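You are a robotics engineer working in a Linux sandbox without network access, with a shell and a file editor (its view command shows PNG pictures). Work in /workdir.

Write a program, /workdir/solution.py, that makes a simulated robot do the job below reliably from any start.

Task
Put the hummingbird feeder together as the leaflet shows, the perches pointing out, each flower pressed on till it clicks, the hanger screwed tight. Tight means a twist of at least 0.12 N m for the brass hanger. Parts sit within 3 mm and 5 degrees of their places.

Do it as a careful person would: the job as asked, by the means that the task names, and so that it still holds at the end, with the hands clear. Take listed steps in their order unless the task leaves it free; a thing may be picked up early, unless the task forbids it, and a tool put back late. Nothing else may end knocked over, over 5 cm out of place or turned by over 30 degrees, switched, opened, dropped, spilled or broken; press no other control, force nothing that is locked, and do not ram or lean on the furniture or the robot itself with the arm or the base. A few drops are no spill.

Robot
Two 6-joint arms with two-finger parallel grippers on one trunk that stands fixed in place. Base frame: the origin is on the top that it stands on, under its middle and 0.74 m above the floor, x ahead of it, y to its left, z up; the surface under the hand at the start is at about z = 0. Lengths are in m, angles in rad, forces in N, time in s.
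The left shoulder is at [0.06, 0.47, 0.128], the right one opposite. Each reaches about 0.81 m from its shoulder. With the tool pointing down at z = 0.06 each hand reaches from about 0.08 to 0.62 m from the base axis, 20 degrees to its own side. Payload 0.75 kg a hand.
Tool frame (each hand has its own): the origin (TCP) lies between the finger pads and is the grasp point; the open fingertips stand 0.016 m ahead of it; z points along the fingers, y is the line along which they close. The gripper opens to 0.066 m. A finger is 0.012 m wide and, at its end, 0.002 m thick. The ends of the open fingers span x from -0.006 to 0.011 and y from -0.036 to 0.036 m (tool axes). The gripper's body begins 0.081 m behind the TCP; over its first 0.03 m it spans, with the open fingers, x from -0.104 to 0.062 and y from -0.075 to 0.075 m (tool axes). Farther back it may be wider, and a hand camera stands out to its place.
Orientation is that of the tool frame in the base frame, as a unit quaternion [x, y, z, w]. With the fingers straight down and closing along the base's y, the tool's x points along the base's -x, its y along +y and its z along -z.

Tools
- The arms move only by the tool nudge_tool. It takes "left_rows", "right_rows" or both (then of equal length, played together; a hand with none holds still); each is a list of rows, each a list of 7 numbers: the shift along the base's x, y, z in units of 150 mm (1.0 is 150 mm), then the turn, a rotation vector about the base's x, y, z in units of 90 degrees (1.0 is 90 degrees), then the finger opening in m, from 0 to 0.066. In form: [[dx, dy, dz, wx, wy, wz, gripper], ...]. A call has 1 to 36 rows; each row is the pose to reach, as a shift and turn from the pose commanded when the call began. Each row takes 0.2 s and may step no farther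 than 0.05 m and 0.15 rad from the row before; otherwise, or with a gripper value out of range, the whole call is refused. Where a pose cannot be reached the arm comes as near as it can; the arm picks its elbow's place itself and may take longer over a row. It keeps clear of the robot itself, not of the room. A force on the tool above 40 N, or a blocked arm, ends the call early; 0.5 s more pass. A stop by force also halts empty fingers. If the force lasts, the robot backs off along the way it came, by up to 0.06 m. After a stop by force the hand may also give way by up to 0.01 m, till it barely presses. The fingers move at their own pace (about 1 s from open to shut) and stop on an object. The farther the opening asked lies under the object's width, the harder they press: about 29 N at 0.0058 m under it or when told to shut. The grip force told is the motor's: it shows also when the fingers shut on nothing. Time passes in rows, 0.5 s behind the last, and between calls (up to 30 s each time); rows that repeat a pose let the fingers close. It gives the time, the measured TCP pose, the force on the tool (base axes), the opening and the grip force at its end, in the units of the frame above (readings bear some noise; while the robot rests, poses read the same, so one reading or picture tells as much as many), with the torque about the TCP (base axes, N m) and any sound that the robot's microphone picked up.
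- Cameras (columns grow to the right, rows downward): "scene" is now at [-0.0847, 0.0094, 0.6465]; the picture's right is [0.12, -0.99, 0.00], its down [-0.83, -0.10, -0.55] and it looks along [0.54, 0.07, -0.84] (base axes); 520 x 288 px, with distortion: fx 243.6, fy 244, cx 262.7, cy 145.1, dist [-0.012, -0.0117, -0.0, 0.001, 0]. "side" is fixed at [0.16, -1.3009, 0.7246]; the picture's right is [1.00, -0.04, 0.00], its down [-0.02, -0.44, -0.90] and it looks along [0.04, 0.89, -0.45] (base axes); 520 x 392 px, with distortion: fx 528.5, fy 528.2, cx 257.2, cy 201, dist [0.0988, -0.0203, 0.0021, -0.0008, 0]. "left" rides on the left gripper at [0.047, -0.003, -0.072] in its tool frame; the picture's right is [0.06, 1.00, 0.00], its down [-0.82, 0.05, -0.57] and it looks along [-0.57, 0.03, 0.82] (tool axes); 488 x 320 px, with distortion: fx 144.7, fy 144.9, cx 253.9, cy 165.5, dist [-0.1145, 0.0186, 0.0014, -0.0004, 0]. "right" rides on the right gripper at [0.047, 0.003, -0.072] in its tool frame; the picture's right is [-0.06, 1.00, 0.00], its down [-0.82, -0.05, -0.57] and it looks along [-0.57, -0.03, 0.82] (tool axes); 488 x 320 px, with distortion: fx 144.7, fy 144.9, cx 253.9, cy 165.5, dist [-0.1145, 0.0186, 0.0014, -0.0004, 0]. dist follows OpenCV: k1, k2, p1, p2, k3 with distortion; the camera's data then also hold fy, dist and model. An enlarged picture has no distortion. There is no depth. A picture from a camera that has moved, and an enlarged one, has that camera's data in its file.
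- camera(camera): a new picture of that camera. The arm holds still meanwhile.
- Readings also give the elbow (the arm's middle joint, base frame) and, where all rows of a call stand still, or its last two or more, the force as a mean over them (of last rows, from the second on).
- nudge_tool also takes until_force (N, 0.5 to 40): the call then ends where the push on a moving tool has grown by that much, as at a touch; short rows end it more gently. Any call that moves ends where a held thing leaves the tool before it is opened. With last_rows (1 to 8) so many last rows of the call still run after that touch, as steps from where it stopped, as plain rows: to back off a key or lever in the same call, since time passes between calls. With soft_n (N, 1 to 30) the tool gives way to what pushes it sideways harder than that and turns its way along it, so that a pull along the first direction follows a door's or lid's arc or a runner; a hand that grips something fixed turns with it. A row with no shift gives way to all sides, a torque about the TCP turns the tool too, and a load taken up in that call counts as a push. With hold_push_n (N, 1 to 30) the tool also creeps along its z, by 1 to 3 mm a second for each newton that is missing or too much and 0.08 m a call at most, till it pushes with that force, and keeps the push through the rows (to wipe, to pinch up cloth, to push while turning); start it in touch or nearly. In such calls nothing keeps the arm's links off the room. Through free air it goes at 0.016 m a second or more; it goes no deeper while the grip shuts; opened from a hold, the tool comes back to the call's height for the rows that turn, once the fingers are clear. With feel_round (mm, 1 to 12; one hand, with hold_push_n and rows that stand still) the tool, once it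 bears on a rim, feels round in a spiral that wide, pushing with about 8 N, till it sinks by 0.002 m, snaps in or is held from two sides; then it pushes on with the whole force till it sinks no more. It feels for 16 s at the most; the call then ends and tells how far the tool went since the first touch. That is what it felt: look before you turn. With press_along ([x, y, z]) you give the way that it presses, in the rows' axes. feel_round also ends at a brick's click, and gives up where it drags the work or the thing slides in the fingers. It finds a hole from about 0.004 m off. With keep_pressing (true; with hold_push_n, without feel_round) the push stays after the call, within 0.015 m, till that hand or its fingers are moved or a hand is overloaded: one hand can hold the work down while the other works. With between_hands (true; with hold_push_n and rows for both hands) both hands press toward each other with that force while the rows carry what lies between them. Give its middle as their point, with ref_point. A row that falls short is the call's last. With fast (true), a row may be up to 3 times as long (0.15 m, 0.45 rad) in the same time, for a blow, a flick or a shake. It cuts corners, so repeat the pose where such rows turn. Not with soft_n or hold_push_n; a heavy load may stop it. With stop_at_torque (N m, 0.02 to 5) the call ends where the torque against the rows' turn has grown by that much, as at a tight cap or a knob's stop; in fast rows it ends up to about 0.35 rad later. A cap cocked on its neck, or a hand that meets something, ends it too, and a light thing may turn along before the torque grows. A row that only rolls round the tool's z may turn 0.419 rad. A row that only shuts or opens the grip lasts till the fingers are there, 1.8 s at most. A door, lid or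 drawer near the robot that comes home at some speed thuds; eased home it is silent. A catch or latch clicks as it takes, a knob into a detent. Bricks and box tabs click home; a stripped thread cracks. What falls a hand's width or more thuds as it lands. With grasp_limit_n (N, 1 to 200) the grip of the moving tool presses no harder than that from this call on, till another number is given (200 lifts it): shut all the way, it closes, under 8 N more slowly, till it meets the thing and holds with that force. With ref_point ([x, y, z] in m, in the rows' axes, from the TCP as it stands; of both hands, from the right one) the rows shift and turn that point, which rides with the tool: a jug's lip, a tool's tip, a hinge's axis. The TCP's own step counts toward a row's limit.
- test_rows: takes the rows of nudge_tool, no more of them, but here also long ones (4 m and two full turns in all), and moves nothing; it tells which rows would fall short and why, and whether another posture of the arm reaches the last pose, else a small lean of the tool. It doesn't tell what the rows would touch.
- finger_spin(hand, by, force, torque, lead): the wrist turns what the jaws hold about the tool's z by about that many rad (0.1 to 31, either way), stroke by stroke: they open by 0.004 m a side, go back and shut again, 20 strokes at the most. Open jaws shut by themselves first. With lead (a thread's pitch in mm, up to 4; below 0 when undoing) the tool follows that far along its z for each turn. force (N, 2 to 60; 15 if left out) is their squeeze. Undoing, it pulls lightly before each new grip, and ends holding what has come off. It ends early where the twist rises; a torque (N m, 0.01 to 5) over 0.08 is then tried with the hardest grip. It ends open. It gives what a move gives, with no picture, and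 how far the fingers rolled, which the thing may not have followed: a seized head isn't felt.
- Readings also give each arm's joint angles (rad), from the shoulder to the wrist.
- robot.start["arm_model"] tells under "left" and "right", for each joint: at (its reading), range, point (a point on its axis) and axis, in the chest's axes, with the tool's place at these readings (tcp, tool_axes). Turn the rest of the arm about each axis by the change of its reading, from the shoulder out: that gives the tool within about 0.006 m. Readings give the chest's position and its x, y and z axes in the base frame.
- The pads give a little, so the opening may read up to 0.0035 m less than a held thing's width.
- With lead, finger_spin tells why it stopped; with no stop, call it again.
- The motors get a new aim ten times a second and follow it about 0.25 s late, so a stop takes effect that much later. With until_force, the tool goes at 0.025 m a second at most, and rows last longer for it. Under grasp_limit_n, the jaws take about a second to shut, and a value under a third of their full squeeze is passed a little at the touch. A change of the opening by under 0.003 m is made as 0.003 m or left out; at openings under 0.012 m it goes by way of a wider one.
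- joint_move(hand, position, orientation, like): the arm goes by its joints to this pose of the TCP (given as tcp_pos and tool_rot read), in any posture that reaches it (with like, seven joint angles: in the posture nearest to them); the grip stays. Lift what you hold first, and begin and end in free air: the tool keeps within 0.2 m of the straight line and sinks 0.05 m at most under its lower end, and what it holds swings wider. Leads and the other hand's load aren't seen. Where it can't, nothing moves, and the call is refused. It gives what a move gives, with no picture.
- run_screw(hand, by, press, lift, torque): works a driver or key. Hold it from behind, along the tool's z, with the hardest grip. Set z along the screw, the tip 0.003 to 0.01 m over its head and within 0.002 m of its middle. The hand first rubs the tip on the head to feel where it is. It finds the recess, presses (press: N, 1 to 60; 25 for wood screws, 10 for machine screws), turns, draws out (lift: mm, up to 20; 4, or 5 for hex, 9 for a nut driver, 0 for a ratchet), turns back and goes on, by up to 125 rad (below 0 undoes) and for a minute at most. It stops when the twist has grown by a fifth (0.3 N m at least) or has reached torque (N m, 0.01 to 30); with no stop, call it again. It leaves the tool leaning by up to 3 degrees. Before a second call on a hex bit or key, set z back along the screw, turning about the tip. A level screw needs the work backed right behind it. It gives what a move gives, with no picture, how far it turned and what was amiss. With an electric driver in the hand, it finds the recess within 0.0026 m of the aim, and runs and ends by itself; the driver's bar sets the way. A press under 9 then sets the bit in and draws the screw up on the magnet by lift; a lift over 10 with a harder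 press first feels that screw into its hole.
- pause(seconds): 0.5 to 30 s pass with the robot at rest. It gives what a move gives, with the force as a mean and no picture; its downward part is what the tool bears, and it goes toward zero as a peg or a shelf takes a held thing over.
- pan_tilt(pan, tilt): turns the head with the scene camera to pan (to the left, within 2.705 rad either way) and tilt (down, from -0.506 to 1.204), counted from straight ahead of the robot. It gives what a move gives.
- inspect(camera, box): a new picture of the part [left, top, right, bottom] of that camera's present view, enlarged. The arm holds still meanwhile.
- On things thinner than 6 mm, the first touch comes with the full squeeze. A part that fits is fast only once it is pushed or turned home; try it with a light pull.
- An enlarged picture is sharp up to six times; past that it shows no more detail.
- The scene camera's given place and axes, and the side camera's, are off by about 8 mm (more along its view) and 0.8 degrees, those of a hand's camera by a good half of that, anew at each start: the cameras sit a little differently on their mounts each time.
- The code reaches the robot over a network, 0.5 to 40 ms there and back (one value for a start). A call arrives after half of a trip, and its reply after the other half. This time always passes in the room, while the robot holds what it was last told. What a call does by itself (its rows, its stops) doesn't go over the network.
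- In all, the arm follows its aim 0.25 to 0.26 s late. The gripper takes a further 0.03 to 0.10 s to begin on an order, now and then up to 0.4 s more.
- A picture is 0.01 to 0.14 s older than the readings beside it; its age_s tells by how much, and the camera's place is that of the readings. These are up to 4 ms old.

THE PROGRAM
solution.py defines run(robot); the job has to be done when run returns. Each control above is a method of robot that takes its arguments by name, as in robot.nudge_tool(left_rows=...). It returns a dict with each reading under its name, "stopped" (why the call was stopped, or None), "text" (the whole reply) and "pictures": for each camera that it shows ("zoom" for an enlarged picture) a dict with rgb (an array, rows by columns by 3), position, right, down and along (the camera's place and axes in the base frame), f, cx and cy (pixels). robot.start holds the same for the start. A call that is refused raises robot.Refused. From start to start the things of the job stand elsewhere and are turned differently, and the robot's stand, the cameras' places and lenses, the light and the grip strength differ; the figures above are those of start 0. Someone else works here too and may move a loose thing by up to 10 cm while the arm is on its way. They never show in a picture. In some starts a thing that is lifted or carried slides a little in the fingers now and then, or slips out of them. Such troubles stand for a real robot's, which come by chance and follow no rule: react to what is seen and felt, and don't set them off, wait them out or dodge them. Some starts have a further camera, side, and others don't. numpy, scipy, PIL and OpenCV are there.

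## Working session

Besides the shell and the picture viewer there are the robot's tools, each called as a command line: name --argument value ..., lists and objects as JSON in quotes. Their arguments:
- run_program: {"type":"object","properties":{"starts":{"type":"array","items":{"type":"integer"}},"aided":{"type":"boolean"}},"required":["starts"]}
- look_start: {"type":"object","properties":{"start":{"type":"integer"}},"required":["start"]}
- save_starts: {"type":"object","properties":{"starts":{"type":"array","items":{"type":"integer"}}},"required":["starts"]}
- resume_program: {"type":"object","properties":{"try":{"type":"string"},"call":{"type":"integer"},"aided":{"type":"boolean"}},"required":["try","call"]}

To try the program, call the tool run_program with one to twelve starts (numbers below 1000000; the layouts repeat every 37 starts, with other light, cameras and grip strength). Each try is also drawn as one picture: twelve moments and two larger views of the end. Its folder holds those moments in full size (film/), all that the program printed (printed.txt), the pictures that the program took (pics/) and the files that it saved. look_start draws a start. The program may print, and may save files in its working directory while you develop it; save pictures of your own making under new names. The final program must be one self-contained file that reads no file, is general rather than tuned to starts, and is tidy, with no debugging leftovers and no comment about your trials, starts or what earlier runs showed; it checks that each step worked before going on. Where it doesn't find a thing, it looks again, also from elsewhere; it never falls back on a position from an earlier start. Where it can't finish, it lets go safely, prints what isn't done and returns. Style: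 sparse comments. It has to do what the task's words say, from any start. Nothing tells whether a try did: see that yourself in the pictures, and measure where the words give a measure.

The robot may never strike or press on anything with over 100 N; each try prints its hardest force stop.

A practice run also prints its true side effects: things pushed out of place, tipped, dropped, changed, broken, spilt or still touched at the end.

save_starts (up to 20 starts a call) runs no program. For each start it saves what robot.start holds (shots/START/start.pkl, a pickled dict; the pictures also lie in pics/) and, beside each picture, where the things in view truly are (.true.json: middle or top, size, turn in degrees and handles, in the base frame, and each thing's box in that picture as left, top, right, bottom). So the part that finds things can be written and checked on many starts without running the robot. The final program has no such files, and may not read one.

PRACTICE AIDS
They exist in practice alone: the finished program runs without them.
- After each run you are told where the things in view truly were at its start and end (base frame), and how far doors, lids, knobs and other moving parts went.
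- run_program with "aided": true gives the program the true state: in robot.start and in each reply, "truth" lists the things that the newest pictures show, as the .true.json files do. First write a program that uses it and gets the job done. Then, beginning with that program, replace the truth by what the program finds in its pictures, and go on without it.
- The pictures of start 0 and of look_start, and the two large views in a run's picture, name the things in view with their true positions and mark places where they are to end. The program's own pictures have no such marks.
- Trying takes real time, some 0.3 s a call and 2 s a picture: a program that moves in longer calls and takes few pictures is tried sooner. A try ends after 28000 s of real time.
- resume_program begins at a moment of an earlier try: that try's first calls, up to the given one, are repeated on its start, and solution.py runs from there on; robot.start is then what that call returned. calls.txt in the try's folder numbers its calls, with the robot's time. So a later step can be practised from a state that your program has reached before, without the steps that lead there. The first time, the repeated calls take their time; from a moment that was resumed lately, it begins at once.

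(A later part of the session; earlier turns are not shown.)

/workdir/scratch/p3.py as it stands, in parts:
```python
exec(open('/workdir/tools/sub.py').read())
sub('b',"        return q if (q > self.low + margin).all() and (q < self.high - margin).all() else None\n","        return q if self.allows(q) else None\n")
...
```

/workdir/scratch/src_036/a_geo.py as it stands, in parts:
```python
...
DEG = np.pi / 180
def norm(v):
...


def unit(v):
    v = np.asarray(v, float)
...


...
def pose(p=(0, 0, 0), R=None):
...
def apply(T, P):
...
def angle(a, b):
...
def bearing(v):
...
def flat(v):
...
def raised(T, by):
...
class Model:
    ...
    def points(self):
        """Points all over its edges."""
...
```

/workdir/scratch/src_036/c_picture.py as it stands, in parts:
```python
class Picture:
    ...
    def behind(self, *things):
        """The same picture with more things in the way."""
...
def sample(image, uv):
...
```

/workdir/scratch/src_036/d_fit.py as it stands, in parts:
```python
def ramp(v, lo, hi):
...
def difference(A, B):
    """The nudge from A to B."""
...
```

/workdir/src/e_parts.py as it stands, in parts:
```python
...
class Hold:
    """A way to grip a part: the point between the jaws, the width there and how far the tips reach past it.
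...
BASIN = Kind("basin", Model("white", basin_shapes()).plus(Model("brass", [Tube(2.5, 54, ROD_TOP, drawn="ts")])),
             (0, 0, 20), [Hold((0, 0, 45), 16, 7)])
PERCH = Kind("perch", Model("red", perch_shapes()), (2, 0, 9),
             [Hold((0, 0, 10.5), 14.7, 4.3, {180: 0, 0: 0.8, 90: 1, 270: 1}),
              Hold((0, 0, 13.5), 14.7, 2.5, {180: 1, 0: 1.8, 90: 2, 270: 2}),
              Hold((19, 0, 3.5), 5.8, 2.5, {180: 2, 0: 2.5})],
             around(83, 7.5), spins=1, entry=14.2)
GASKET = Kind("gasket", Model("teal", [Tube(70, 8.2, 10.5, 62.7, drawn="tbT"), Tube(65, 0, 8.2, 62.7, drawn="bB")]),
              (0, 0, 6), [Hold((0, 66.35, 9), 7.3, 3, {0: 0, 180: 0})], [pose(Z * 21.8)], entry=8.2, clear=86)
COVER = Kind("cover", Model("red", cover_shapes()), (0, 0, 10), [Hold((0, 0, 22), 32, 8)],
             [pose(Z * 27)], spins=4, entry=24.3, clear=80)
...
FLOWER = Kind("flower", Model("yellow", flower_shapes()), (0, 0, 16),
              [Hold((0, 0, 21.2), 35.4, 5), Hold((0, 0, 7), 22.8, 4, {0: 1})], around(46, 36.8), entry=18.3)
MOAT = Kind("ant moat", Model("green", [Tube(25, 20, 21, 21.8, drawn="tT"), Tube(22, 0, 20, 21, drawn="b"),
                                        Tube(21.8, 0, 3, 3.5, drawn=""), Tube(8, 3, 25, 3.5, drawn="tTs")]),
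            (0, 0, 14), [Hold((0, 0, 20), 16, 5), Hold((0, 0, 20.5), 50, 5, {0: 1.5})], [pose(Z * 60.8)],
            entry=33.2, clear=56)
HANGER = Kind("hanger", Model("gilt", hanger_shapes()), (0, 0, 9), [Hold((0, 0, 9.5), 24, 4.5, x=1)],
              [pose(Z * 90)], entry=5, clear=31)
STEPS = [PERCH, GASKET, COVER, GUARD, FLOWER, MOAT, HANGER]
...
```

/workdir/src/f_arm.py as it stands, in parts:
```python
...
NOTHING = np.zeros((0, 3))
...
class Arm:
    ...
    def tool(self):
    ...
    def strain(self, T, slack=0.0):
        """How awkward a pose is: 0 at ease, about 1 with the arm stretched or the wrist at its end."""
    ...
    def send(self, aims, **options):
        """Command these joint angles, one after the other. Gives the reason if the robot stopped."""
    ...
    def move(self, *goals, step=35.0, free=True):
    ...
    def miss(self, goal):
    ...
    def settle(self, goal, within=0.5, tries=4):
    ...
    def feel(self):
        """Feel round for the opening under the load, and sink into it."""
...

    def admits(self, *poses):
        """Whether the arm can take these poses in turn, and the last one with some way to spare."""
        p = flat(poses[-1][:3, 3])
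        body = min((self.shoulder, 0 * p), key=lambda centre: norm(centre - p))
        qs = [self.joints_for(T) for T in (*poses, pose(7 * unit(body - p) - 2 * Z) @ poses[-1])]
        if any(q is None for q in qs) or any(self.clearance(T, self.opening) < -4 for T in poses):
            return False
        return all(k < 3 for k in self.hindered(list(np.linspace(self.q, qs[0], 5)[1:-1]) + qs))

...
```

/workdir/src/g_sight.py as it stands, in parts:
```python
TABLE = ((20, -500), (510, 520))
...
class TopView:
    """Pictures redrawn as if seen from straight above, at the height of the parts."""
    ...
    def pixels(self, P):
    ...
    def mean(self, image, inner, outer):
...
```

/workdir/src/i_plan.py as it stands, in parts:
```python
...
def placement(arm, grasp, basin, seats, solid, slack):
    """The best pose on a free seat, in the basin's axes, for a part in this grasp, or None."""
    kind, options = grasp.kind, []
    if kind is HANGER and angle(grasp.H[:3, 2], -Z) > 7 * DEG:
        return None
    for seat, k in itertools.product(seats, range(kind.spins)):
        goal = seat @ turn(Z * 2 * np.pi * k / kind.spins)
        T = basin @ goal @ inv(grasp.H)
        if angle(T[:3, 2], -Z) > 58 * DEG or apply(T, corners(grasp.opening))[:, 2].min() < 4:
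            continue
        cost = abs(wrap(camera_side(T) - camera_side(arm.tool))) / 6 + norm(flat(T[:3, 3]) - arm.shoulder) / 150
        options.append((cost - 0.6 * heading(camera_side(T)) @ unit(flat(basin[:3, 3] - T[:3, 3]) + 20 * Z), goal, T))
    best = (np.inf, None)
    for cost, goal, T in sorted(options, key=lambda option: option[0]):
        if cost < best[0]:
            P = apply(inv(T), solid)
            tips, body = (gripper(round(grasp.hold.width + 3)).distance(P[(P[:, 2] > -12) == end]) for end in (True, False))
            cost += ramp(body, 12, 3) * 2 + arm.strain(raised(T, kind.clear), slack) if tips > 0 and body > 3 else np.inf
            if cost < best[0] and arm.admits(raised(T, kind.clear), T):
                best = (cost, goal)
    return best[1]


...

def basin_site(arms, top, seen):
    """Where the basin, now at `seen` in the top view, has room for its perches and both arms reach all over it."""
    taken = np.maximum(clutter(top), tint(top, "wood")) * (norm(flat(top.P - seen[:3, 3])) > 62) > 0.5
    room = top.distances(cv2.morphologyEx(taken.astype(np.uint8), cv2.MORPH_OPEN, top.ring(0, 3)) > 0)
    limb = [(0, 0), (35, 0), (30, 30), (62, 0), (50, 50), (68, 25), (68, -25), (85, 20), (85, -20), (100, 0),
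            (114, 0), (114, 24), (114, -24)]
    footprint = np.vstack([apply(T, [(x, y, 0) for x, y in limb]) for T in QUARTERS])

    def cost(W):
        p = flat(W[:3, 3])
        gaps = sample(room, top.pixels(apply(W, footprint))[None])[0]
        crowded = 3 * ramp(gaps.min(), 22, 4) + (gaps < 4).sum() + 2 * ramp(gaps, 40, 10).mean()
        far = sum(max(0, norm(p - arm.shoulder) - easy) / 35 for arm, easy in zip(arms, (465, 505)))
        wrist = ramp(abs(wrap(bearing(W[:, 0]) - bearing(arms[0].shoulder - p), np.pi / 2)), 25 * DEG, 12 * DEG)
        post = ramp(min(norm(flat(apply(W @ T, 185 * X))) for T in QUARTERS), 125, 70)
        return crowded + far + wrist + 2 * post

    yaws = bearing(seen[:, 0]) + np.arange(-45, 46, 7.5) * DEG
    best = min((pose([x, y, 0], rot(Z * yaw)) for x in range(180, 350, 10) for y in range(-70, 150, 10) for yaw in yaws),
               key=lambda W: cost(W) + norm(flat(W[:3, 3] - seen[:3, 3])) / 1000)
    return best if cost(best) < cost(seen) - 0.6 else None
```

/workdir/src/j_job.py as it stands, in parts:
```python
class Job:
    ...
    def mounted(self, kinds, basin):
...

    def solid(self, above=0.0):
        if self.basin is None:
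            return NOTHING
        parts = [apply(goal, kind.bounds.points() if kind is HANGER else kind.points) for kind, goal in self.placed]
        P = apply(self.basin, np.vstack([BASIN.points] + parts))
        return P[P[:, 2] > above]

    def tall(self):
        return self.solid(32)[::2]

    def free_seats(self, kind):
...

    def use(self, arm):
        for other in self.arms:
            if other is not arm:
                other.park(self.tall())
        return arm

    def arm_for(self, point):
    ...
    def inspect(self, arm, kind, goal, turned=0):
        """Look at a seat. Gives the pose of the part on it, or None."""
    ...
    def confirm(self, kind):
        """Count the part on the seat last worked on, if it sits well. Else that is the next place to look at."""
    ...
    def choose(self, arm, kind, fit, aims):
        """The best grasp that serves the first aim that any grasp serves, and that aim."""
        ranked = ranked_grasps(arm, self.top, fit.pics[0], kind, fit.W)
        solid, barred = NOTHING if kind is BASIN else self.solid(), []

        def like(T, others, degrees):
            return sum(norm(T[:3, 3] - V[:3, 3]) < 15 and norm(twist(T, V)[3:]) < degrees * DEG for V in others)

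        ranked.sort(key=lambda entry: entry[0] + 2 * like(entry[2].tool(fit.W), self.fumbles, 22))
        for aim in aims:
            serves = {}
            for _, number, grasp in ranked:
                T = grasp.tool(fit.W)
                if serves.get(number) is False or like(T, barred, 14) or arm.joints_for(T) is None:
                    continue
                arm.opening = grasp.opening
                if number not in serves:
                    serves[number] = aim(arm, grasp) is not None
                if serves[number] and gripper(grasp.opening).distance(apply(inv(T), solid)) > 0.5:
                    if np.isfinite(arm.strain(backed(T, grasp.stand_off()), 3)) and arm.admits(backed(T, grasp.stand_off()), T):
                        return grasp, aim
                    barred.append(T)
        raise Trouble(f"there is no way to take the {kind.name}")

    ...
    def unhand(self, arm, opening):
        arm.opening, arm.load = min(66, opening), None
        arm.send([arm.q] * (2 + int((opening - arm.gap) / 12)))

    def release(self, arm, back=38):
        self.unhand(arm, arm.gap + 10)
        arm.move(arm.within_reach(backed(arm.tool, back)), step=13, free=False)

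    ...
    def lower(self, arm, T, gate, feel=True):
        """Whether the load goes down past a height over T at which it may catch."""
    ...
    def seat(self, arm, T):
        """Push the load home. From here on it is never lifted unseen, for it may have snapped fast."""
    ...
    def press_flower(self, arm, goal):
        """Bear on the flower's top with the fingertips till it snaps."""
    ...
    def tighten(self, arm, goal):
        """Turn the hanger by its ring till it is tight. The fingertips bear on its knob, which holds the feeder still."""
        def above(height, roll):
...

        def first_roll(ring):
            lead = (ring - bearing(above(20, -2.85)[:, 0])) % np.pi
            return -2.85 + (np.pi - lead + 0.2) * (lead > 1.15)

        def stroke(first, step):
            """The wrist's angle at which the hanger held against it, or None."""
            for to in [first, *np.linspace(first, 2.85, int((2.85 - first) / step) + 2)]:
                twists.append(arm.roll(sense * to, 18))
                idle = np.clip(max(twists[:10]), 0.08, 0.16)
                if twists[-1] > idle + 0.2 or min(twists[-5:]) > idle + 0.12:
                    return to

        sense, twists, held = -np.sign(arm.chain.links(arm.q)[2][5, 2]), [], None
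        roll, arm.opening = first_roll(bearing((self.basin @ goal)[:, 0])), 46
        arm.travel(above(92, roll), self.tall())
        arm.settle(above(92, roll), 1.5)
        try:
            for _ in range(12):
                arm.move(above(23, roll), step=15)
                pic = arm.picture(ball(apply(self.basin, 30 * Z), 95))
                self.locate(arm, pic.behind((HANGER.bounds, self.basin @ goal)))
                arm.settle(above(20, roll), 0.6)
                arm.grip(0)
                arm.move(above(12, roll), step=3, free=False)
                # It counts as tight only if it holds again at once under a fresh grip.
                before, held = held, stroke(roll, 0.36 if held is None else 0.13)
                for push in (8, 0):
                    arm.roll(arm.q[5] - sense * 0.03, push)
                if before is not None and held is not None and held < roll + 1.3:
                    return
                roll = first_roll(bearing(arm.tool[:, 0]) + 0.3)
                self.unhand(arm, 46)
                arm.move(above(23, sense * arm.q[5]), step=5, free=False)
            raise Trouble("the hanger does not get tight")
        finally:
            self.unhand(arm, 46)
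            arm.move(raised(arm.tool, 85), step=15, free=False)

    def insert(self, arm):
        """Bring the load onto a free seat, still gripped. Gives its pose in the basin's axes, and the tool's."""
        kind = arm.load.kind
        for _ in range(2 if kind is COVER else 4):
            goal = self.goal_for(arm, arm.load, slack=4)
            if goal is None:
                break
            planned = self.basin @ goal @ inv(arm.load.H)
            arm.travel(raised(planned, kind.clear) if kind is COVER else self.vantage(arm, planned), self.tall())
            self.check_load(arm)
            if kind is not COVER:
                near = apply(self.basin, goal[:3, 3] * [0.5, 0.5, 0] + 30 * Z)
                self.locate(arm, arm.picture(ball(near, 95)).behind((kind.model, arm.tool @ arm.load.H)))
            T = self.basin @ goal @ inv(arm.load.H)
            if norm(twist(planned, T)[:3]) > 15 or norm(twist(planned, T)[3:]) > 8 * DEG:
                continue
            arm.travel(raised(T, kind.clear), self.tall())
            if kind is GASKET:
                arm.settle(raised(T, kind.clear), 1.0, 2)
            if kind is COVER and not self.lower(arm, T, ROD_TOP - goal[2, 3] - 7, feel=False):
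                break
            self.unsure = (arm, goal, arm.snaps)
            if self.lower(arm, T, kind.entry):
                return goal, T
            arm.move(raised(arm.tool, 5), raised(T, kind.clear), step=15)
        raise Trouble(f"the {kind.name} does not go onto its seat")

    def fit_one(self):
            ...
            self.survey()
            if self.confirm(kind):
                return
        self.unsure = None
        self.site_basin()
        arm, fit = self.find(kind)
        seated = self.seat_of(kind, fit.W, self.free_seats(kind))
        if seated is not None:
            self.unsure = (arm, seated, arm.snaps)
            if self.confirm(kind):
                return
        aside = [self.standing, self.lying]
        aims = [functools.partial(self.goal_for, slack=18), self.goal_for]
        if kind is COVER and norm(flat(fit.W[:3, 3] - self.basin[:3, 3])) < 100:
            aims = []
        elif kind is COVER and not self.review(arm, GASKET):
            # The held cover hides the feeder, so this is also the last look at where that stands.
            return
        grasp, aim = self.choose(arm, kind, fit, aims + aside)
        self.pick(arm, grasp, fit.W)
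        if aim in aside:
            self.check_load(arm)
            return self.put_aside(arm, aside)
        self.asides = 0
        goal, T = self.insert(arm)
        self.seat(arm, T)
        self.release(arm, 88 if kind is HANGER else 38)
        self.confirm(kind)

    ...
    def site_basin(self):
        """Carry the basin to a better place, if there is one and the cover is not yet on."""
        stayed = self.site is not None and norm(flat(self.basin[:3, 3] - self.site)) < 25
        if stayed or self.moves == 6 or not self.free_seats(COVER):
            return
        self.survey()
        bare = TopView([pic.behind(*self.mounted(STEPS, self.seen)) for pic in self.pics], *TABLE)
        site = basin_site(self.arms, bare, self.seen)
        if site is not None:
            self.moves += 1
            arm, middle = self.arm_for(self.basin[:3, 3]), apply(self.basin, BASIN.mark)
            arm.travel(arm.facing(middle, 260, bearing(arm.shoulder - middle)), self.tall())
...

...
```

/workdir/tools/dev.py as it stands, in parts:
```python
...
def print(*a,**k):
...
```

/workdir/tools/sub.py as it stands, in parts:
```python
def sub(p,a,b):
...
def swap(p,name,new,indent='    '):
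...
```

```bash
cd /workdir && awk '/CHECKPOINT hanger/{f=1} f' runs/039_start15/log.txt | sed -E 's/lower .* (![^!]*![^!]*)$/lower \1/' | cut -c1-170 | head -90
```

```text
[ 950  1218] CHECKPOINT hanger call 950 t 1218.0
[ 952  1222]   feeder #214 score 0.54/0.42 share 0.43 [ 2.2  2.4  1.5  0.2  0.2 -8.9]
[ 953  1222]   feeder #215 score 0.77/0.81 share 0.74 [205.4  49.   -2.3] tilt 1@-155 yaw -62
[ 953  1222]   feeder #216 score 0.74/0.84 share 0.75 [204.6  49.1  -0.6] tilt 0@-120 yaw -62
[ 953  1222]   follow perch #217 score 0.97/0.79 share 1.00 [ 0.5  0.5  1.1  0.2 -0.4 -6.6]
[ 955  1231]   feeder #218 score 0.87/0.81 share 0.28 [-1.3  0.5  2.7 -0.3  0.4  1.3]
[ 955  1231]   follow perch #219 score 0.96/0.84 share 0.82 [-0.7 -0.   0.3 -0.3  0.3 -8.2]
A perch is off its seat.
[ 957  1234]   feeder #220 score 0.84/0.83 share 0.37 [ 1.  -1.2 -0.2 -0.2 -0.  -0.5]
[ 957  1234]   follow perch #221 score 0.98/0.87 share 0.77 [-0.3 -0.6 -0.1 -0.2 -0.1 -7.8]
[ 959  1238]   feeder #222 score 0.95/0.78 share 0.25 [-0.6  0.2  0.1  0.   0.1 -0.1]
[ 959  1238]   follow perch #223 score 0.96/0.79 share 0.81 [-0.4 -0.1 -0.1 -0.2 -0.1 -7.5]
A perch is off its seat.
[ 961  1241]   feeder #224 score 0.82/0.81 share 0.46 [ 0.2 -0.7 -1.1 -0.1 -0.5 -0.2]
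[ 961  1241]   follow perch #225 score 1.00/0.73 share 0.91 [ 0.3  0.1  0.6  0.5  0.2 -6.8]
[ 963  1243]   feeder #226 score 0.79/0.79 share 0.49 [-0.4  0.2 -0.   0.1 -0.1 -0.1]
[ 963  1243]   follow perch #227 score 1.00/0.79 share 0.91 [ 0.3  0.2  0.3  1.  -0.2 -6.9]
A perch is off its seat.
[ 966  1246]   feeder #228 score 0.95/0.77 share 0.46 [-1.   0.4  0.3 -0.2  0.3  0.7]
[ 966  1246]   follow perch #229 score 0.97/0.76 share 0.91 [ 0.2 -0.3  0.2 -0.3  0.6 -8.6]
[ 971  1261]   feeder #230 score 0.97/0.79 share 0.36 [-0.4  0.4 -0.1  0.5  0.  -0.3]
[ 971  1261]   follow perch #231 score 0.93/0.83 share 0.94 [ 0.9  0.1  0.4  0.1 -1.6 -8.2]
A perch is off its seat.
[ 981  1272]   feeder #232 score 0.87/0.83 share 1.00 [205.4  40.6   2.8] tilt 0@-114 yaw -62
[ 981  1272] survey #233
[ 985  1283] identify perch #234 #235 NONE
[ 985  1283] no guess perch [490.7  81.7] #236
[ 987  1289]    slow guesses 11.7
[ 989  1302] identify perch #237 #238 score 1.00/0.81 share 1.00 [164.4 121.7   8.1] tilt 0@-150 yaw 111 TRUE [156. 130.  16.] [0.008, 0.024] 0
[ 989  1302]   grasp left lay width 14.7 pitch 24 tilt 24 side 111 skew [0. 0. 0.] tests 40
[ 991  1306]   follow perch #239 score 0.99/0.71 share 1.00 [ 0.4 -0.1  0.4  0.3 -0.5 -0.1]
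[ 995  1311]   picked gap 14.200000000000001 force 28.1
[ 996  1311]   vantage [96.6 52.6 45. ] tilt 24 side 119 at [163.8 124.9  27.6]
[ 998  1314]   held #240 score 0.91/0.92 share 0.96 hold moved [-0.1  0.1 -0.1] [-0.2 -0.2 -0.5]
[ 999  1314]   feeder #241 score 0.63/0.78 share 0.36 [ 1.5 -3.7  1.6 -0.7 -0.1 -3.3]
[1004  1325]    >> nudge_tool the left tool went since the first touch: [-0.0004, 0.0049, -0.0102]
[1004  1325]    >> nudge_tool stopped in row 4 (left hand): it sank and bears again, or is held from two sides; the commanded pose is now the measured one
[1005  1326]   lower ![-0.6 -1.2 22.7]F28 ![-0.2 -2.5 20.9]F32 FELT[-0.5  2.4 11.2] gap 14.2
[1008  1329]   seat ![ 0.4 -0.3  9.8]F11 ![ 0.7 -1.   4.5]F14 ![ 0.8 -1.   1.3]F14
[1012  1333]   feeder #242 score 0.99/0.82 share 0.30 [-0.5  0.2  0.3  0.3 -0.1  0.1]
[1012  1333]   follow perch #243 score 0.99/0.84 share 0.97 [-0.8  0.3 -0.2  0.1  3.2 -0. ]
[1012  1333]   confirm perch True real 2145
[1015  1336]    slow guesses 10.4
[1019  1350] identify perch #244 #245 score 0.92/0.89 share 1.00 [126.   13.    9.7] tilt 5@-162 yaw -155 TRUE [109.   4.  16.] [0.006, 0.025] 5
[1022  1353]   feeder #246 score 0.98/0.80 share 0.33 [-0.7 -0.3 -1.3  0.5  0.8  0.1]
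[1022  1353]   follow perch #247 score 0.93/0.92 share 0.94 [ 0.5  0.4  0.7  0.8  3.2 -0.5]
[1022  1353]   confirm perch True real 2171
[1025  1356]    slow guesses 10.4
[1027  1369] identify perch #248 #249 score 0.96/0.90 share 1.00 [276.   82.2   9.3] tilt 5@30 yaw 25 TRUE [284.  84.  16.] [0.006, 0.025] 5
[1029  1371]   feeder #250 score 0.97/0.80 share 0.27 [ 1.6  0.2  0.8 -0.2  0.2 -0.4]
[1029  1371]   follow perch #251 score 0.96/0.82 share 0.89 [-1.1 -0.4  0.2 -1.   4.2  0.7]
[1029  1371]   confirm perch True real 2196
[1032  1379]    slow guesses 9.2
[1034  1390] identify perch #252 #253 score 0.99/0.75 share 1.00 [236.6 -34.9   8.4] tilt 4@-72 yaw -66 TRUE [237. -44.  16.] [0.006, 0.025] 4
[1034  1390]   grasp right lay width 14.7 pitch 12 tilt 16 side 114 skew [0. 0. 0.] tests 46
[1036  1397]   follow perch #254 score 0.96/0.88 share 0.82 [ 1.8 -0.2  0.6 -0.9  0.1  0.3]
[1041  1403]   picked gap 14.200000000000001 force 27.7
[1041  1403]   vantage [99.6 46.7 45. ] tilt 13 side 115 at [238.6 -31.1  26.7]
[1043  1405]   held #255 score 0.92/0.96 share 0.68 hold moved [ 0.9 -0.   1.1] [-0.9 -0.7 -0.1]
[1044  1405]   feeder #256 score 0.90/0.69 share 0.49 [ 8.2 -2.9 -1.5  0.  -0.3 -1.9]
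[1048  1411]   lower ![ 0.7  0.  11.7]F2 ![0.7 0.1 8.1]F3
[1050  1413]   seat ![ 0.6 -0.4  1.7]F4 ![0.6 0.  1.6]F13
[1054  1417]   feeder #257 score 0.91/0.75 share 0.35 [ 0.6  1.  -0.4  0.   0.1  0.1]
[1054  1417]   follow perch #258 score 0.97/0.99 share 0.81 [ 0.8 -0.5  0.9 -0.7  1.5  0.1]
[1054  1417]   confirm perch True real 2260
[1056  1422] CHECKPOINT perch call 1056 t 1422.2
Done: the feeder is together and the hanger is tight.
[1058  1422] TRUTH nectar basin r 0.0 at -24.0 z 47 [0.0, 0.094] yaw -45.0 tilt 0
[1058  1422] TRUTH feeder perch r 96.3 at -0.1 z 16 [0.006, 0.025] yaw 0.0 tilt 5
[1058  1422] TRUTH feeder perch r 96.3 at -0.1 z 16 [0.006, 0.025] yaw 0.0 tilt 5
[1058  1422] TRUTH feeder perch r 96.7 at 0.4 z 16 [0.007, 0.025] yaw 0.0 tilt 3
[1058  1422] TRUTH feeder perch r 96.3 at -0.1 z 16 [0.006, 0.025] yaw 0.0 tilt 4
[1058  1422] TRUTH basin gasket r 1.0 at -24.0 z 27 [0.022, 0.032] yaw 31.0 tilt 0
[1058  1422] TRUTH feeder cover r 1.0 at -24.0 z 43 [0.026, 0.06] yaw -45.0 tilt 0
[1058  1422] TRUTH bee guard r 46.1 at 0.3 z 42 [0.029, 0.054] yaw 40.0 tilt 0
[1058  1422] TRUTH bee guard r 45.2 at 0.9 z 42 [0.029, 0.054] yaw -45.0 tilt 0
[1058  1422] TRUTH bee guard r 46.1 at 0.3 z 42 [0.029, 0.054] yaw 13.0 tilt 0
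[1058  1422] TRUTH bee guard r 45.7 at -0.8 z 42 [0.029, 0.054] yaw -3.0 tilt 0
[1058  1422] TRUTH ant moat r 0.0 at -24.0 z 73 [0.06, 0.085] yaw 12.0 tilt 0
[1058  1422] TRUTH feeder flower r 45.7 at -0.8 z 48 [0.037, 0.059] yaw -6.0 tilt 0
[1058  1422] TRUTH feeder flower r 46.1 at 0.3 z 48 [0.037, 0.059] yaw -21.0 tilt 0
[1058  1422] TRUTH feeder flower r 46.1 at 0.3 z 48 [0.037, 0.059] yaw -6.0 tilt 0
[1058  1422] TRUTH feeder flower r 46.1 at 0.3 z 48 [0.037, 0.059] yaw -12.0 tilt 0
RESULT real 2265 s
```

```bash
cd /workdir && for r in runs/038* runs/039_start1[13456]; do echo "== $r"; awk '/follow hanger/{s=""} {s=s"\n"$0} END{print s}' $r/log.txt | awk '/identify|survey/{exit} 1' | grep -E "feeder #|stroke|follow perch|off its" | sed -E 's/^\[[^]]*\] *//; s/stroke .* (\S+ \S+ \S+ \S+ \S+) tips.*/S(\1)/; s/feeder #[0-9]+ score [^[]*\[ *(\S+) +(\S+) .* (\S+) *\].*/F(\1,\2;\3)/; s/follow perch.* (\S+) *\]/P(\1)/' | tr '\n' ' ' | cut -c1-700; echo; done; tail -22 runs/039_start15/roll.txt
```

```text
== runs/038_start5
F(-0.9,-0.9;-0.1) S(9/18 12/19 9/18 8/16 7/17) F(-0.,0.1;0.) S(11/17 12/17 9/20 16/17 8/16) F(-0.1,0.1;-0.1) S(11/21 13/17 8/18 9/15 10/19) F(-0.,-0.;-0.4) S(10/18 7/19 6/18 9/20 9/18) F(0.1,-0.1;-0.1) S(20/20 25/14 29/16 38/19 -31/13) F(4.4,1.6;-3.6) stroke 3/17 2/14 inf/8 -8/5 tips [  2.8   2.7 108.6] F(3.8,1.;-6.9) P(-7.3) F(-0.6,-0.2;0.1) P(-7.1) A perch is off its seat. F(-0.6,0.3;-0.3) P(-7.5) F(0.2,-0.1;0.2) P(-7.9) A perch is off its seat. F(1.4,0.2;-0.1) P(-0.3) F(-0.6,1.;-0.5) P(-0.5) F(232.7,-36.9;1.4) F(307.9,98.2;-6.6) 

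== runs/038_start6
F(0.9,0.6;0.1) S(7/18 7/20 9/16 8/18 9/19) F(0.1,1.;0.2) S(7/17 6/16 6/21 6/18 8/18) F(0.2,-0.1;-0.5) S(7/20 12/17 7/17 5/20 2/15) F(0.2,-0.;-0.2) S(3/17 7/19 6/18 5/16 4/16) F(-0.8,-0.4;-0.1) S(16/18 24/18 28/17 41/19 -15/9) F(0.3,0.8;-0.6) stroke 16/16 0/17 inf/8 -6/7 tips [  0.4   0.9 107.6] F(0.4,-0.9;0.4) P(-0.8) F(-1.,0.5;-0.5) P(-0.2) F(-0.,-1.2;-0.2) P(-0.1) F(-0.2,0.2;0.4) P(-0.7) 

== runs/038_start7
F(0.8,0.5;0.) S(7/17 5/19 8/16 4/20 6/16) F(1.2,1.8;0.1) S(4/19 5/18 8/19 8/19 7/17) F(-0.2,-0.;-0.3) S(6/17 5/20 8/16 9/16 8/17) F(0.6,0.3;-0.2) S(7/19 9/19 7/19 9/19 1/19) F(-0.7,-3.;-1.5) S(18/19 27/18 31/16 40/16 -10/11) F(0.,-0.1;-0.2) stroke -7/16 -4/16 inf/8 -11/6 tips [  1.3   0.6 107.9] F(0.2,-1.3;0.4) P(-0.4) F(-1.4,0.4;-0.4) P(0.4) F(-0.6,-0.6;0.1) P(-0.2) F(0.7,-0.4;-0.5) P(0.5) 

== runs/038_start8
F(0.3,0.7;-0.) S(8/19 10/15 8/16 7/20 10/15) F(-1.3,0.1;0.3) S(15/16 19/15 18/16 14/14 13/16) F(-1.,-0.;-1.3) S(9/19 12/17 13/17 12/18 7/20) F(0.3,0.6;-0.8) S(11/19 10/18 13/20 11/15 12/16) F(0.1,-0.8;-0.5) S(28/16 32/16 37/20 45/18 -10/9) F(1.4,0.1;-1.1) stroke -1/17 -5/17 inf/8 -11/9 tips [ -2.   -0.3 105.3] F(-0.9,-0.;1.) P(-0.) F(-0.4,-0.2;-0.4) P(-0.1) F(0.8,-0.7;0.2) P(0.4) F(-0.1,0.5;-0.5) P(-0.7) 

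== runs/039_start11
F(-0.2,-0.6;0.4) S(16/18 14/16 10/19 -8/12 -10/3) F(0.5,0.1;0.) S(12/21 10/18 10/16 -14/13 -11/5) F(0.2,-1.;-0.6) S(14/20 12/17 9/17 -7/15 -9/-0) F(-0.4,-0.4;-0.4) S(12/17 12/20 9/17 -8/14 -9/1) F(0.,0.3;-0.5) S(22/21 25/18 36/20 -1/9 -7/3) F(-0.3,0.3;-0.1) S(7/18 22/16 35/17 -5/10 -6/7) F(0.3,0.3;0.2) P(-0.6) F(-0.2,0.1;-0.4) P(-0.5) F(-0.2,-0.4;-0.2) P(0.1) F(-0.8,-0.5;0.3) P(0.2) 

== runs/039_start13
F(-0.1,0.;0.) S(12/17 7/19 11/18 -11/12 -5/8) F(-0.4,0.7;-0.) S(9/20 7/14 7/15 -9/9 -9/5) F(1.2,-2.2;2.2) S(8/19 7/17 9/20 -11/14 -4/8) F(-0.1,0.2;-0.) S(3/16 5/18 9/16 -11/12 -12/8) F(0.6,-0.2;0.3) S(9/17 18/16 22/18 -10/15 -13/3) F(-0.,0.1;-0.1) stroke 7/13 10/16 38/15 -5/13 -15/6 tips [  1.3   0.6 106.3] F(1.5,-3.9;-10.5) F(293.8,93.1;-1.) F(294.5,81.7;6.1) S(1/16 33/18 40/16 -4/14 -12/3) F(-0.4,0.3;1.2) P(-2.1) F(0.8,-0.2;0.1) P(-5.1) F(-0.3,0.2;0.2) P(-5.6) A perch is off its seat. F(-0.,0.6;-0.9) P(-3.9) F(0.8,-0.9;0.2) P(-6.3) F(0.3,0.;0.) P(-6.2) A perch is off its seat. F(297.4,86.7;15.9) 

== runs/039_start14
F(-1.5,1.5;-0.1) S(9/18 9/18 11/17 -9/13 -10/7) F(0.3,-0.1;-0.1) S(7/21 8/18 6/18 -12/12 -9/5) F(0.9,-0.5;-0.6) S(11/16 13/19 11/17 -9/14 -12/4) F(0.6,0.;-0.6) S(12/17 7/17 12/19 -9/14 -6/6) F(0.4,0.3;-0.5) S(22/13 29/18 33/16 -6/15 -10/1) F(3.4,-0.8;-1.4) S(-9/16 24/17 33/18 2/10 -4/2) F(1.,-0.2;-0.1) P(0.4) F(-0.1,1.;0.9) P(-0.3) F(1.,-1.5;-0.6) P(-0.3) F(-0.4,0.5;-0.) P(-0.7) 

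== runs/039_start15
F(0.3,1.2;0.1) S(4/18 8/20 6/18 -11/14 -8/4) F(-1.,1.;-0.2) S(3/19 4/18 7/18 -11/11 -9/8) F(0.9,-0.4;-0.7) S(10/19 7/20 5/20 -12/13 -9/4) F(0.9,-0.6;-0.9) S(10/18 9/18 7/18 -16/12 -12/7) F(2.2,-0.5;-1.4) S(21/17 27/18 38/17 -1/11 -13/5) F(0.2,0.;-0.4) stroke 7/15 10/17 45/17 1/12 -11/5 tips [  2.8   0.3 111.8] F(2.2,2.4;-8.9) F(205.4,49.;-2.3) F(204.6,49.1;-0.6) P(-6.6) F(-1.3,0.5;1.3) P(-8.2) A perch is off its seat. F(1.,-1.2;-0.5) P(-7.8) F(-0.6,0.2;-0.1) P(-7.5) A perch is off its seat. F(0.2,-0.7;-0.2) P(-6.8) F(-0.4,0.2;-0.1) P(-6.9) A perch is off its seat. F(-1.,0.4;0.7) P(-8.6) F(-0.4,0.4;-0.3) P(-8.2) A perch is off its seat. F(205.4,40.6;2.8) 

== runs/039_start16
F(1.6,1.6;0.) S(15/17 11/17 12/18 -9/10 -6/11) F(-0.5,-0.5;-0.3) S(11/16 11/17 11/20 -11/9 -8/4) F(-0.2,-0.2;-0.1) S(10/15 12/19 12/17 -9/11 -10/10) F(0.,0.1;-0.1) S(11/18 15/18 18/19 -18/11 -15/6) F(-0.2,-0.;-0.5) S(14/16 31/17 40/17 -1/14 -8/3) F(-0.2,-0.6;-2.3) S(-5/18 16/16 42/20 -3/15 -13/-0) F(0.,-0.8;0.2) P(-0.2) F(-0.1,0.7;-0.5) P(0.2) F(-0.4,-0.9;0.1) P(-0.5) F(-0.4,0.;0.3) P(0.) 

roll -2.14 tq [ 16. -15.  10.] F [-3.   6.5 17.6] tips [197.8  49.3 105.2] gap 3.7
roll -2.49 tq [  9. -15.   9.] F [-0.5  0.  18.4] tips [198.   50.5 104.9] gap 3.7
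roll -2.85 tq [-3. -9.  7.] F [ 0.4  1.  18.3] tips [198.8  51.5 105. ] gap 3.6
roll -2.81 tq [  7. -20. -16.] F [-0.6  4.  11.8] tips [198.8  51.4 105.1] gap 3.6
roll -2.79 tq [ 10.  -6. -12.] F [ 1.  -0.6  7. ] tips [198.7  51.4 105. ] gap 3.6
roll 2.85 tq [32.  4.  2.] F [-0.6  0.9 16.6] tips [201.4  49.6 109.1] gap 3.7
roll 2.85 tq [17. -9.  6.] F [-1.7  2.2 15.9] tips [201.4  49.5 109.1] gap 3.7
roll 2.49 tq [-2.  4.  9.] F [-0.7  1.9 15.8] tips [201.8  49.5 109. ] gap 3.7
roll 2.14 tq [12. 11.  5.] F [ 0.8  0.3 18.2] tips [202.1  49.2 108.9] gap 3.7
roll 1.78 tq [15. 13.  9.] F [ 1.3 -2.  17.9] tips [202.3  49.  108.8] gap 3.7
roll 1.43 tq [33.  5. 15.] F [-0.9 -1.4 15.9] tips [202.5  48.7 108.7] gap 3.8
roll 1.07 tq [50. -3. 19.] F [ 0.9 -3.  18. ] tips [202.8  48.5 108.4] gap 3.8
roll 0.71 tq [ 55. -14.  21.] F [-0.3  0.3 16.9] tips [202.7  48.1 108. ] gap 3.8
roll 0.36 tq [ 52. -28.  27.] F [-0.2 -2.9 18.4] tips [202.2  47.8 107.7] gap 3.8
roll -0.00 tq [ 35. -32.  38.] F [-0.4 -0.7 16.9] tips [201.9  47.6 107.6] gap 4.0
roll 0.04 tq [  9. -26.  -1.] F [ 0.6  3.1 11. ] tips [201.9  47.6 107.6] gap 3.8
roll 0.06 tq [  6. -17. -13.] F [ 0.6 -0.1  5.3] tips [201.9  47.6 107.6] gap 3.7
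roll 2.85 tq [-8. 14.  7.] F [ 0.3  2.9 14.8] tips [203.9  49.1 111. ] gap 3.8
roll 2.85 tq [ 3.  2. 10.] F [-0.7  1.9 16.8] tips [203.6  48.9 110.9] gap 3.8
roll 2.72 tq [-7. 17. 45.] F [-0.3 -1.  16.8] tips [203.7  48.9 110.7] gap 4.1
roll 2.77 tq [ 7. 21.  1.] F [ 0.5 -1.6 12.5] tips [203.6  49.  110.7] gap 3.8
roll 2.79 tq [  7.  27. -11.] F [1.  0.4 5.2] tips [203.6  48.9 110.7] gap 3.7
```

```bash
cd /workdir && cat tools/sub.py && cp -r src scratch/src_039 && cat > scratch/ed.py <<'E'
exec(open('tools/sub.py').read())
sub('e','''(0, 0, 20), [Hold((0, 0, 45), 16, 7)])''','''(0, 0, 20), [Hold((0, 0, 45), 16, 7), Hold((0, 0, 73), 5, 7, {0: 2}), Hold((0, 0, 90.5), 5, 3, {0: 4})])''')
sub('e','entry=8.2, clear=86','entry=9.5, clear=86')

sub('f','''    def admits(self, *poses):''','''    def admits(self, *poses, spare=7):''')
sub('f','pose(7 * unit(body - p) - 2 * Z)','pose(spare * unit(body - p) - 2 * Z)')

sub('i','''    """The best pose on a free seat, in the basin's axes, for a part in this grasp, or None."""
    kind, options = grasp.kind, []
    if kind is HANGER and angle(grasp.H[:3, 2], -Z) > 7 * DEG:''','''    """The best pose on a free seat, in the basin's axes, for a part in this grasp, or None.

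    `slack` is the reach to be kept in hand; below 9 the other margins shrink with it."""
    kind, options, margin = grasp.kind, [], min(slack, 9) / 3
    if kind is HANGER and angle(grasp.H[:3, 2], -Z) > 28 * DEG:''')
sub('i','''[:, 2].min() < 4:
            continue
        cost = abs''','''[:, 2].min() < margin + 1:
            continue
        cost = abs''')
sub('i','''            cost += ramp(body, 12, 3) * 2 + arm.strain(raised(T, kind.clear), slack) if tips > 0 and body > 3 else np.inf
            if cost < best[0] and arm.admits(raised(T, kind.clear), T):''','''            cost += ramp(body, 12, 3) * 2 + arm.strain(raised(T, kind.clear), slack)
            fits = cost < best[0] and tips > margin - 3 and body > margin
            if fits and arm.admits(raised(T, kind.clear), T, spare=3 * margin - 2):''')
sub('i','''def basin_site(arms, top, seen):
    """Where the basin, now at `seen` in the top view, has room for its perches and both arms reach all over it."""''',
'''def basin_site(arms, top, seen, bare):
    """A better place for the basin, now at `seen`, with room for its perches and in easy reach of both arms. Or None."""''')
sub('i','''    def cost(W):
        p = flat(W[:3, 3])
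        gaps = sample(room, top.pixels(apply(W, footprint))[None])[0]
        crowded = 3 * ramp(gaps.min(), 22, 4) + (gaps < 4).sum() + 2 * ramp(gaps, 40, 10).mean()
        far =''','''    def crowded(W):
        gaps = sample(room, top.pixels(apply(W, footprint))[None])[0]
        return 3 * ramp(gaps.min(), 22, 4) + (gaps < 4).sum() + 2 * ramp(gaps, 40, 10).mean()

    def awkward(W):
        p = flat(W[:3, 3])
        far =''')
sub('i','return crowded + far + wrist + 2 * post','return far + wrist * bare + 2 * post')
sub('i','''               key=lambda W: cost(W) + norm(flat(W[:3, 3] - seen[:3, 3])) / 1000)
    return best if cost(best) < cost(seen) - 0.6 else None''','''               key=lambda W: crowded(W) + awkward(W) + difference(seen, W) ** 2 @ [1e-5, 1e-5, 0, 0, 0, 0.1])
    return best if crowded(best) + awkward(best) < crowded(seen) * bare + awkward(seen) - 0.6 else None''')

sub('j','''    def solid(self, above=0.0):
        if self.basin is None:
            return NOTHING
        parts = [apply(goal, kind.bounds.points() if kind is HANGER else kind.points) for kind, goal in self.placed]
        P = apply(self.basin, np.vstack([BASIN.points] + parts))
        return P[P[:, 2] > above]

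    def tall(self):
        return self.solid(32)[::2]
''','''    def solid(self, base=BASIN.points):
        parts = [apply(goal, kind.bounds.points() if kind is HANGER else kind.points) for kind, goal in self.placed]
        return NOTHING if self.basin is None else apply(self.basin, np.vstack([base] + parts))

    def tall(self):
        P = self.solid()
        return P[P[:, 2] > 32][::2]
''')
sub('j','NOTHING if kind is BASIN else self.solid(), []','self.solid(NOTHING) if kind is BASIN else self.solid(), []')
sub('j','''    def use(self, arm):''','''    def snaps(self):
        return sum(arm.snaps for arm in self.arms)

    def use(self, arm):''')
swap('j','confirm','''    def confirm(self, kind, arm=None):
        """Count the part on the seat last worked on, if it sits well. Else that is the next place to look at."""
        goal, snaps = self.unsure
        point = apply(self.basin @ goal, kind.mark)
        if arm is None or kind is HANGER or kind is FLOWER and self.snaps() == snaps:
            arm = self.arm_for(point)
        found = self.inspect(arm, kind, goal)
        for _ in range(2):
            if found is not None and kind is FLOWER and self.snaps() == snaps and not self.press_flower(arm, found):
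                found = self.inspect(arm, kind, goal)
        if found is not None and kind is HANGER:
            self.tighten(arm, found)
        self.unsure = None
        if found is None:
            print(f"No {kind.name} sits well on the seat.")
            self.leads = [point]
            return False
        self.placed.append((kind, found))
        if not self.free_seats(kind):
            self.leads, self.site = [], None
        self.silent += kind is FLOWER and self.snaps() == snaps
        return True
''')
sub('j','''        arm.opening, arm.load = min(66, opening), None
        arm.send(''','''        """Stop pressing first, or the hand would drop as it opens."""
        arm.send([arm.q])
        arm.opening, arm.load = min(66, opening), None
        arm.send(''')
sub('j','''    def release(self, arm, back=38):
        self.unhand(arm, arm.gap + 10)''','''    def release(self, arm, back=38, spread=10):
        self.unhand(arm, arm.gap + spread)''')
swap('j','lower','''    def lower(self, arm, T, gate, feel):
        """Whether the load goes down past a height over T at which it may catch."""
        def caught():
            return -arm.miss(T)[2] > gate - 3

        arm.move(raised(T, gate + 3.5), step=12)
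        arm.settle(raised(T, gate + 3.5), 0.5)
        arm.move(raised(T, gate - 2.5), step=2, free=False)
        arm.move(raised(T, gate - 6), step=2, free=False)
        if caught() and arm.force[2] < 6:
            arm.move(raised(T, gate - 9), step=2, free=False)
        if caught() and feel:
            arm.feel()
        return not caught() and norm(flat(arm.miss(T))) < 5.5
''')
sub('j','''            self.unsure = (arm, goal, arm.snaps)
            if self.lower(arm, T, kind.entry):
                return goal, T
            arm.move(raised(arm.tool, 5), raised(T, kind.clear), step=15)''','''            self.unsure = (goal, self.snaps())
            if self.lower(arm, T, kind.entry, feel=kind is not GASKET) or self.snaps() > self.unsure[1]:
                return T
            arm.move(raised(arm.tool, kind.clear + arm.miss(T)[2]), step=9, free=False)''')
sub('j','''still gripped. Gives its pose in the basin's axes, and the tool's."""''','''still gripped. Gives the tool's pose for that seat."""''')
sub('j','''            self.unsure = (arm, seated, arm.snaps)
            if self.confirm(kind):''','''            self.unsure = (seated, self.snaps())
            if self.confirm(kind, arm):''')
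sub('j','''        goal, T = self.insert(arm)
        self.seat(arm, T)
        self.release(arm, 88 if kind is HANGER else 38)
        self.confirm(kind)''','''        self.seat(arm, self.insert(arm))
        self.release(arm, 88 if kind is HANGER else 38, 6 if kind is MOAT else 10)
        self.confirm(kind, arm)''')
sub('j','''        def first_roll(ring):
            lead = (ring - bearing(above(20, -2.85)[:, 0])) % np.pi
            return -2.85 + (np.pi - lead + 0.2) * (lead > 1.15)
''','''        def first_roll(ring, loose):
            """Closing jaws turn a ring that stands askew, so they may meet it askew only while it is loose."""
            lead = (ring - bearing(above(20, -2.85)[:, 0])) % np.pi
            return -2.85 + (np.pi - lead + 0.1) * (lead > (1.15 if loose else 0.15))
''')
sub('j','first_roll(bearing((self.basin @ goal)[:, 0])), 46','first_roll(bearing((self.basin @ goal)[:, 0]), False), 46')
sub('j','''            for _ in range(12):
                arm.move(above(23''','''            for count in range(14):
                arm.move(above(23''')
sub('j','roll = first_roll(bearing(arm.tool[:, 0]) + 0.3)','roll = first_roll(bearing(arm.tool[:, 0]) + 0.3, count < 3 and held is None)')
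sub('j','''if there is one and the cover is not yet on."""''','''if there is one."""''')
sub('j','if stayed or self.moves == 6 or not self.free_seats(COVER):','if stayed or self.moves == 7 or not self.free_seats(HANGER):')
sub('j','''        bare = TopView([pic.behind(*self.mounted(STEPS, self.seen)) for pic in self.pics], *TABLE)
        site = basin_site(self.arms, bare, self.seen)''','''        rest = TopView([pic.behind(*self.mounted(STEPS, self.seen)) for pic in self.pics], *TABLE)
        site = basin_site(self.arms, rest, self.seen, bool(self.free_seats(PERCH)))''')
E
python3 scratch/ed.py && sed -n 1,234p src/a_geo.py | grep -n -A6 "^def difference"; grep -n "unsure" src/j_job.py
```

```text
def sub(p,a,b):
    p='/workdir/'+p if '/' in p else __import__('glob').glob('/workdir/src/'+p+'_*.py')[0]
    s=open(p).read(); assert s.count(a)==1,(p,a,s.count(a)); open(p,'w').write(s.replace(a,b))
def swap(p,name,new,indent='    '):
    import re,glob
    p=glob.glob('/workdir/src/'+p+'_*.py')[0]; s=open(p).read()
    if indent: m=re.search(r'    def %s\(self.*?(?=\n    def |\n    # |\n    @|\n\n\S|\Z)'%name,s,re.S)
    else: m=re.search(r'^def %s\(.*?(?=\n\n\S|\Z)'%name,s,re.S|re.M)
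    assert m,name
    open(p,'w').write(s[:m.start()]+new.lstrip('\n')+s[m.end():])
6:        self.troubles, self.unsure = 0, None
195:        goal, snaps = self.unsure
205:        self.unsure = None
444:            self.unsure = (goal, self.snaps())
445:            if self.lower(arm, T, kind.entry, feel=kind is not GASKET) or self.snaps() > self.unsure[1]:
453:        if self.unsure and not kind.wide:
457:        self.unsure = None
462:            self.unsure = (seated, self.snaps())
```

```bash
cd /workdir && grep -n -A5 "^def difference" src/*.py; grep -n "survey #" runs/039_start{9,10,13,11}/log.txt | awk '{print $1,$NF}' | tr '\n' ' '; grep -n CHECKP runs/039_start{9,10,13,11}/log.txt | cut -c1-90; ls scratch/ck | wc -l
```

```text
src/d_fit.py:104:def difference(A, B):
src/d_fit.py-105-    """The nudge from A to B."""
src/d_fit.py-106-    off = inv(A) @ B
src/d_fit.py-107-    return np.r_[off[:3, 3], rotvec(off)]
src/d_fit.py-108-
src/d_fit.py-109-
runs/039_start9/log.txt:2:[ #2 runs/039_start9/log.txt:5:[ #11 runs/039_start9/log.txt:13:[ #15 runs/039_start9/log.txt:16:[ #24 runs/039_start9/log.txt:20:[ #28 runs/039_start9/log.txt:74:[ #60 runs/039_start9/log.txt:115:[ #83 runs/039_start9/log.txt:143:[ #99 runs/039_start9/log.txt:195:[ #129 runs/039_start9/log.txt:237:[ #152 runs/039_start9/log.txt:242:[ #156 runs/039_start9/log.txt:247:[ #160 runs/039_start9/log.txt:252:[ #164 runs/039_start9/log.txt:257:[ #168 runs/039_start9/log.txt:262:[ #172 runs/039_start9/log.txt:267:[ #176 runs/039_start9/log.txt:272:[ #180 runs/039_start9/log.txt:277:[ #184 runs/039_start10/log.txt:2:[ #2 runs/039_start10/log.txt:11:[ #11 runs/039_start10/log.txt:14:[ #20 runs/039_start10/log.txt:22:[ #24 runs/039_start10/log.txt:25:[ #33 runs/039_start10/log.txt:29:[ #37 runs/039_start10/log.txt:82:[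 #67 runs/039_start10/log.txt:97:[ #76 runs/039_start10/log.txt:113:[ #86 runs/039_start10/log.txt:168:[ #116 runs/039_start10/log.txt:191:[ #129 runs/039_start10/log.txt:251:[ #159 runs/039_start10/log.txt:268:[ #170 runs/039_start10/log.txt:299:[ #192 runs/039_start13/log.txt:2:[ #2 runs/039_start13/log.txt:5:[ #11 runs/039_start13/log.txt:13:[ #15 runs/039_start13/log.txt:16:[ #24 runs/039_start13/log.txt:27:[ #34 runs/039_start13/log.txt:80:[ #64 runs/039_start13/log.txt:101:[ #74 runs/039_start13/log.txt:116:[ #83 runs/039_start13/log.txt:144:[ #99 runs/039_start13/log.txt:187:[ #128 runs/039_start13/log.txt:236:[ #175 runs/039_start13/log.txt:295:[ #205 runs/039_start13/log.txt:310:[ #214 runs/039_start13/log.txt:366:[1111 #253 runs/039_start13/log.txt:398:[1198 #268 runs/039_start11/log.txt:2:[ #2 runs/039_start11/log.txt:5:[ #11 runs/039_start11/log.txt:13:[ #15 runs/039_start11/log.txt:16:[ #24 runs/039_start11/log.txt:20:[ #28 runs/039_start11/log.txt:75:[ #58 runs/039_start11/log.txt:90:[ #67 runs/039_start11/log.txt:126:[ #89 runs/039_start11/log.txt:185:[ #123 runs/039_start11/log.txt:244:[ #153 runs/039_start11/log.txt:259:[ #162 runs/039_start9/log.txt:18:[  91   112] CHECKPOINT prepared call 91 t 111.5
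runs/039_start9/log.txt:72:[ 228   276] CHECKPOINT perch call 228 t 276.5
runs/039_start9/log.txt:113:[ 325   392] CHECKPOINT gasket call 325 t 391.5
runs/039_start9/log.txt:141:[ 397   495] CHECKPOINT cover call 397 t 494.7
runs/039_start9/log.txt:193:[ 527   669] CHECKPOINT bee guard call 527 t 669.3
runs/039_start10/log.txt:27:[ 116   149] CHECKPOINT prepared call 116 t 148.7
runs/039_start10/log.txt:80:[ 259   327] CHECKPOINT perch call 259 t 326.8
runs/039_start10/log.txt:95:[ 297   371] CHECKPOINT gasket call 297 t 370.6
runs/039_start10/log.txt:111:[ 343   423] CHECKPOINT cover call 343 t 423.4
runs/039_start10/log.txt:189:[ 536   692] CHECKPOINT bee guard call 536 t 692.5
runs/039_start10/log.txt:249:[ 683   883] CHECKPOINT flower call 683 t 882.6
runs/039_start10/log.txt:264:[ 721   925] CHECKPOINT ant moat call 721 t 925.0
runs/039_start13/log.txt:25:[ 115   159] CHECKPOINT prepared call 115 t 159.2
runs/039_start13/log.txt:78:[ 252   340] CHECKPOINT perch call 252 t 339.5
runs/039_start13/log.txt:114:[ 342   476] CHECKPOINT gasket call 342 t 475.6
runs/039_start13/log.txt:142:[ 418   581] CHECKPOINT cover call 418 t 581.2
runs/039_start13/log.txt:234:[ 661   893] CHECKPOINT bee guard call 661 t 893.4
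runs/039_start13/log.txt:293:[ 818  1097] CHECKPOINT flower call 818 t 1097.1
runs/039_start13/log.txt:308:[ 853  1136] CHECKPOINT ant moat call 853 t 1136.2
runs/039_start13/log.txt:350:[1093  1453] CHECKPOINT hanger call 1093 t 1453.0
runs/039_start13/log.txt:416:[1231  1692] CHECKPOINT perch call 1231 t 1692.1
runs/039_start11/log.txt:18:[  92   116] CHECKPOINT prepared call 92 t 116.2
runs/039_start11/log.txt:73:[ 224   310] CHECKPOINT perch call 224 t 309.6
runs/039_start11/log.txt:88:[ 265   358] CHECKPOINT gasket call 265 t 358.4
runs/039_start11/log.txt:124:[ 368   482] CHECKPOINT cover call 368 t 481.7
runs/039_start11/log.txt:183:[ 521   678] CHECKPOINT bee guard call 521 t 677.9
runs/039_start11/log.txt:242:[ 664   850] CHECKPOINT flower call 664 t 850.1
runs/039_start11/log.txt:257:[ 705   893] CHECKPOINT ant moat call 705 t 892.8
runs/039_start11/log.txt:295:[ 917  1167] CHECKPOINT hanger call 917 t 1166.6
145
```

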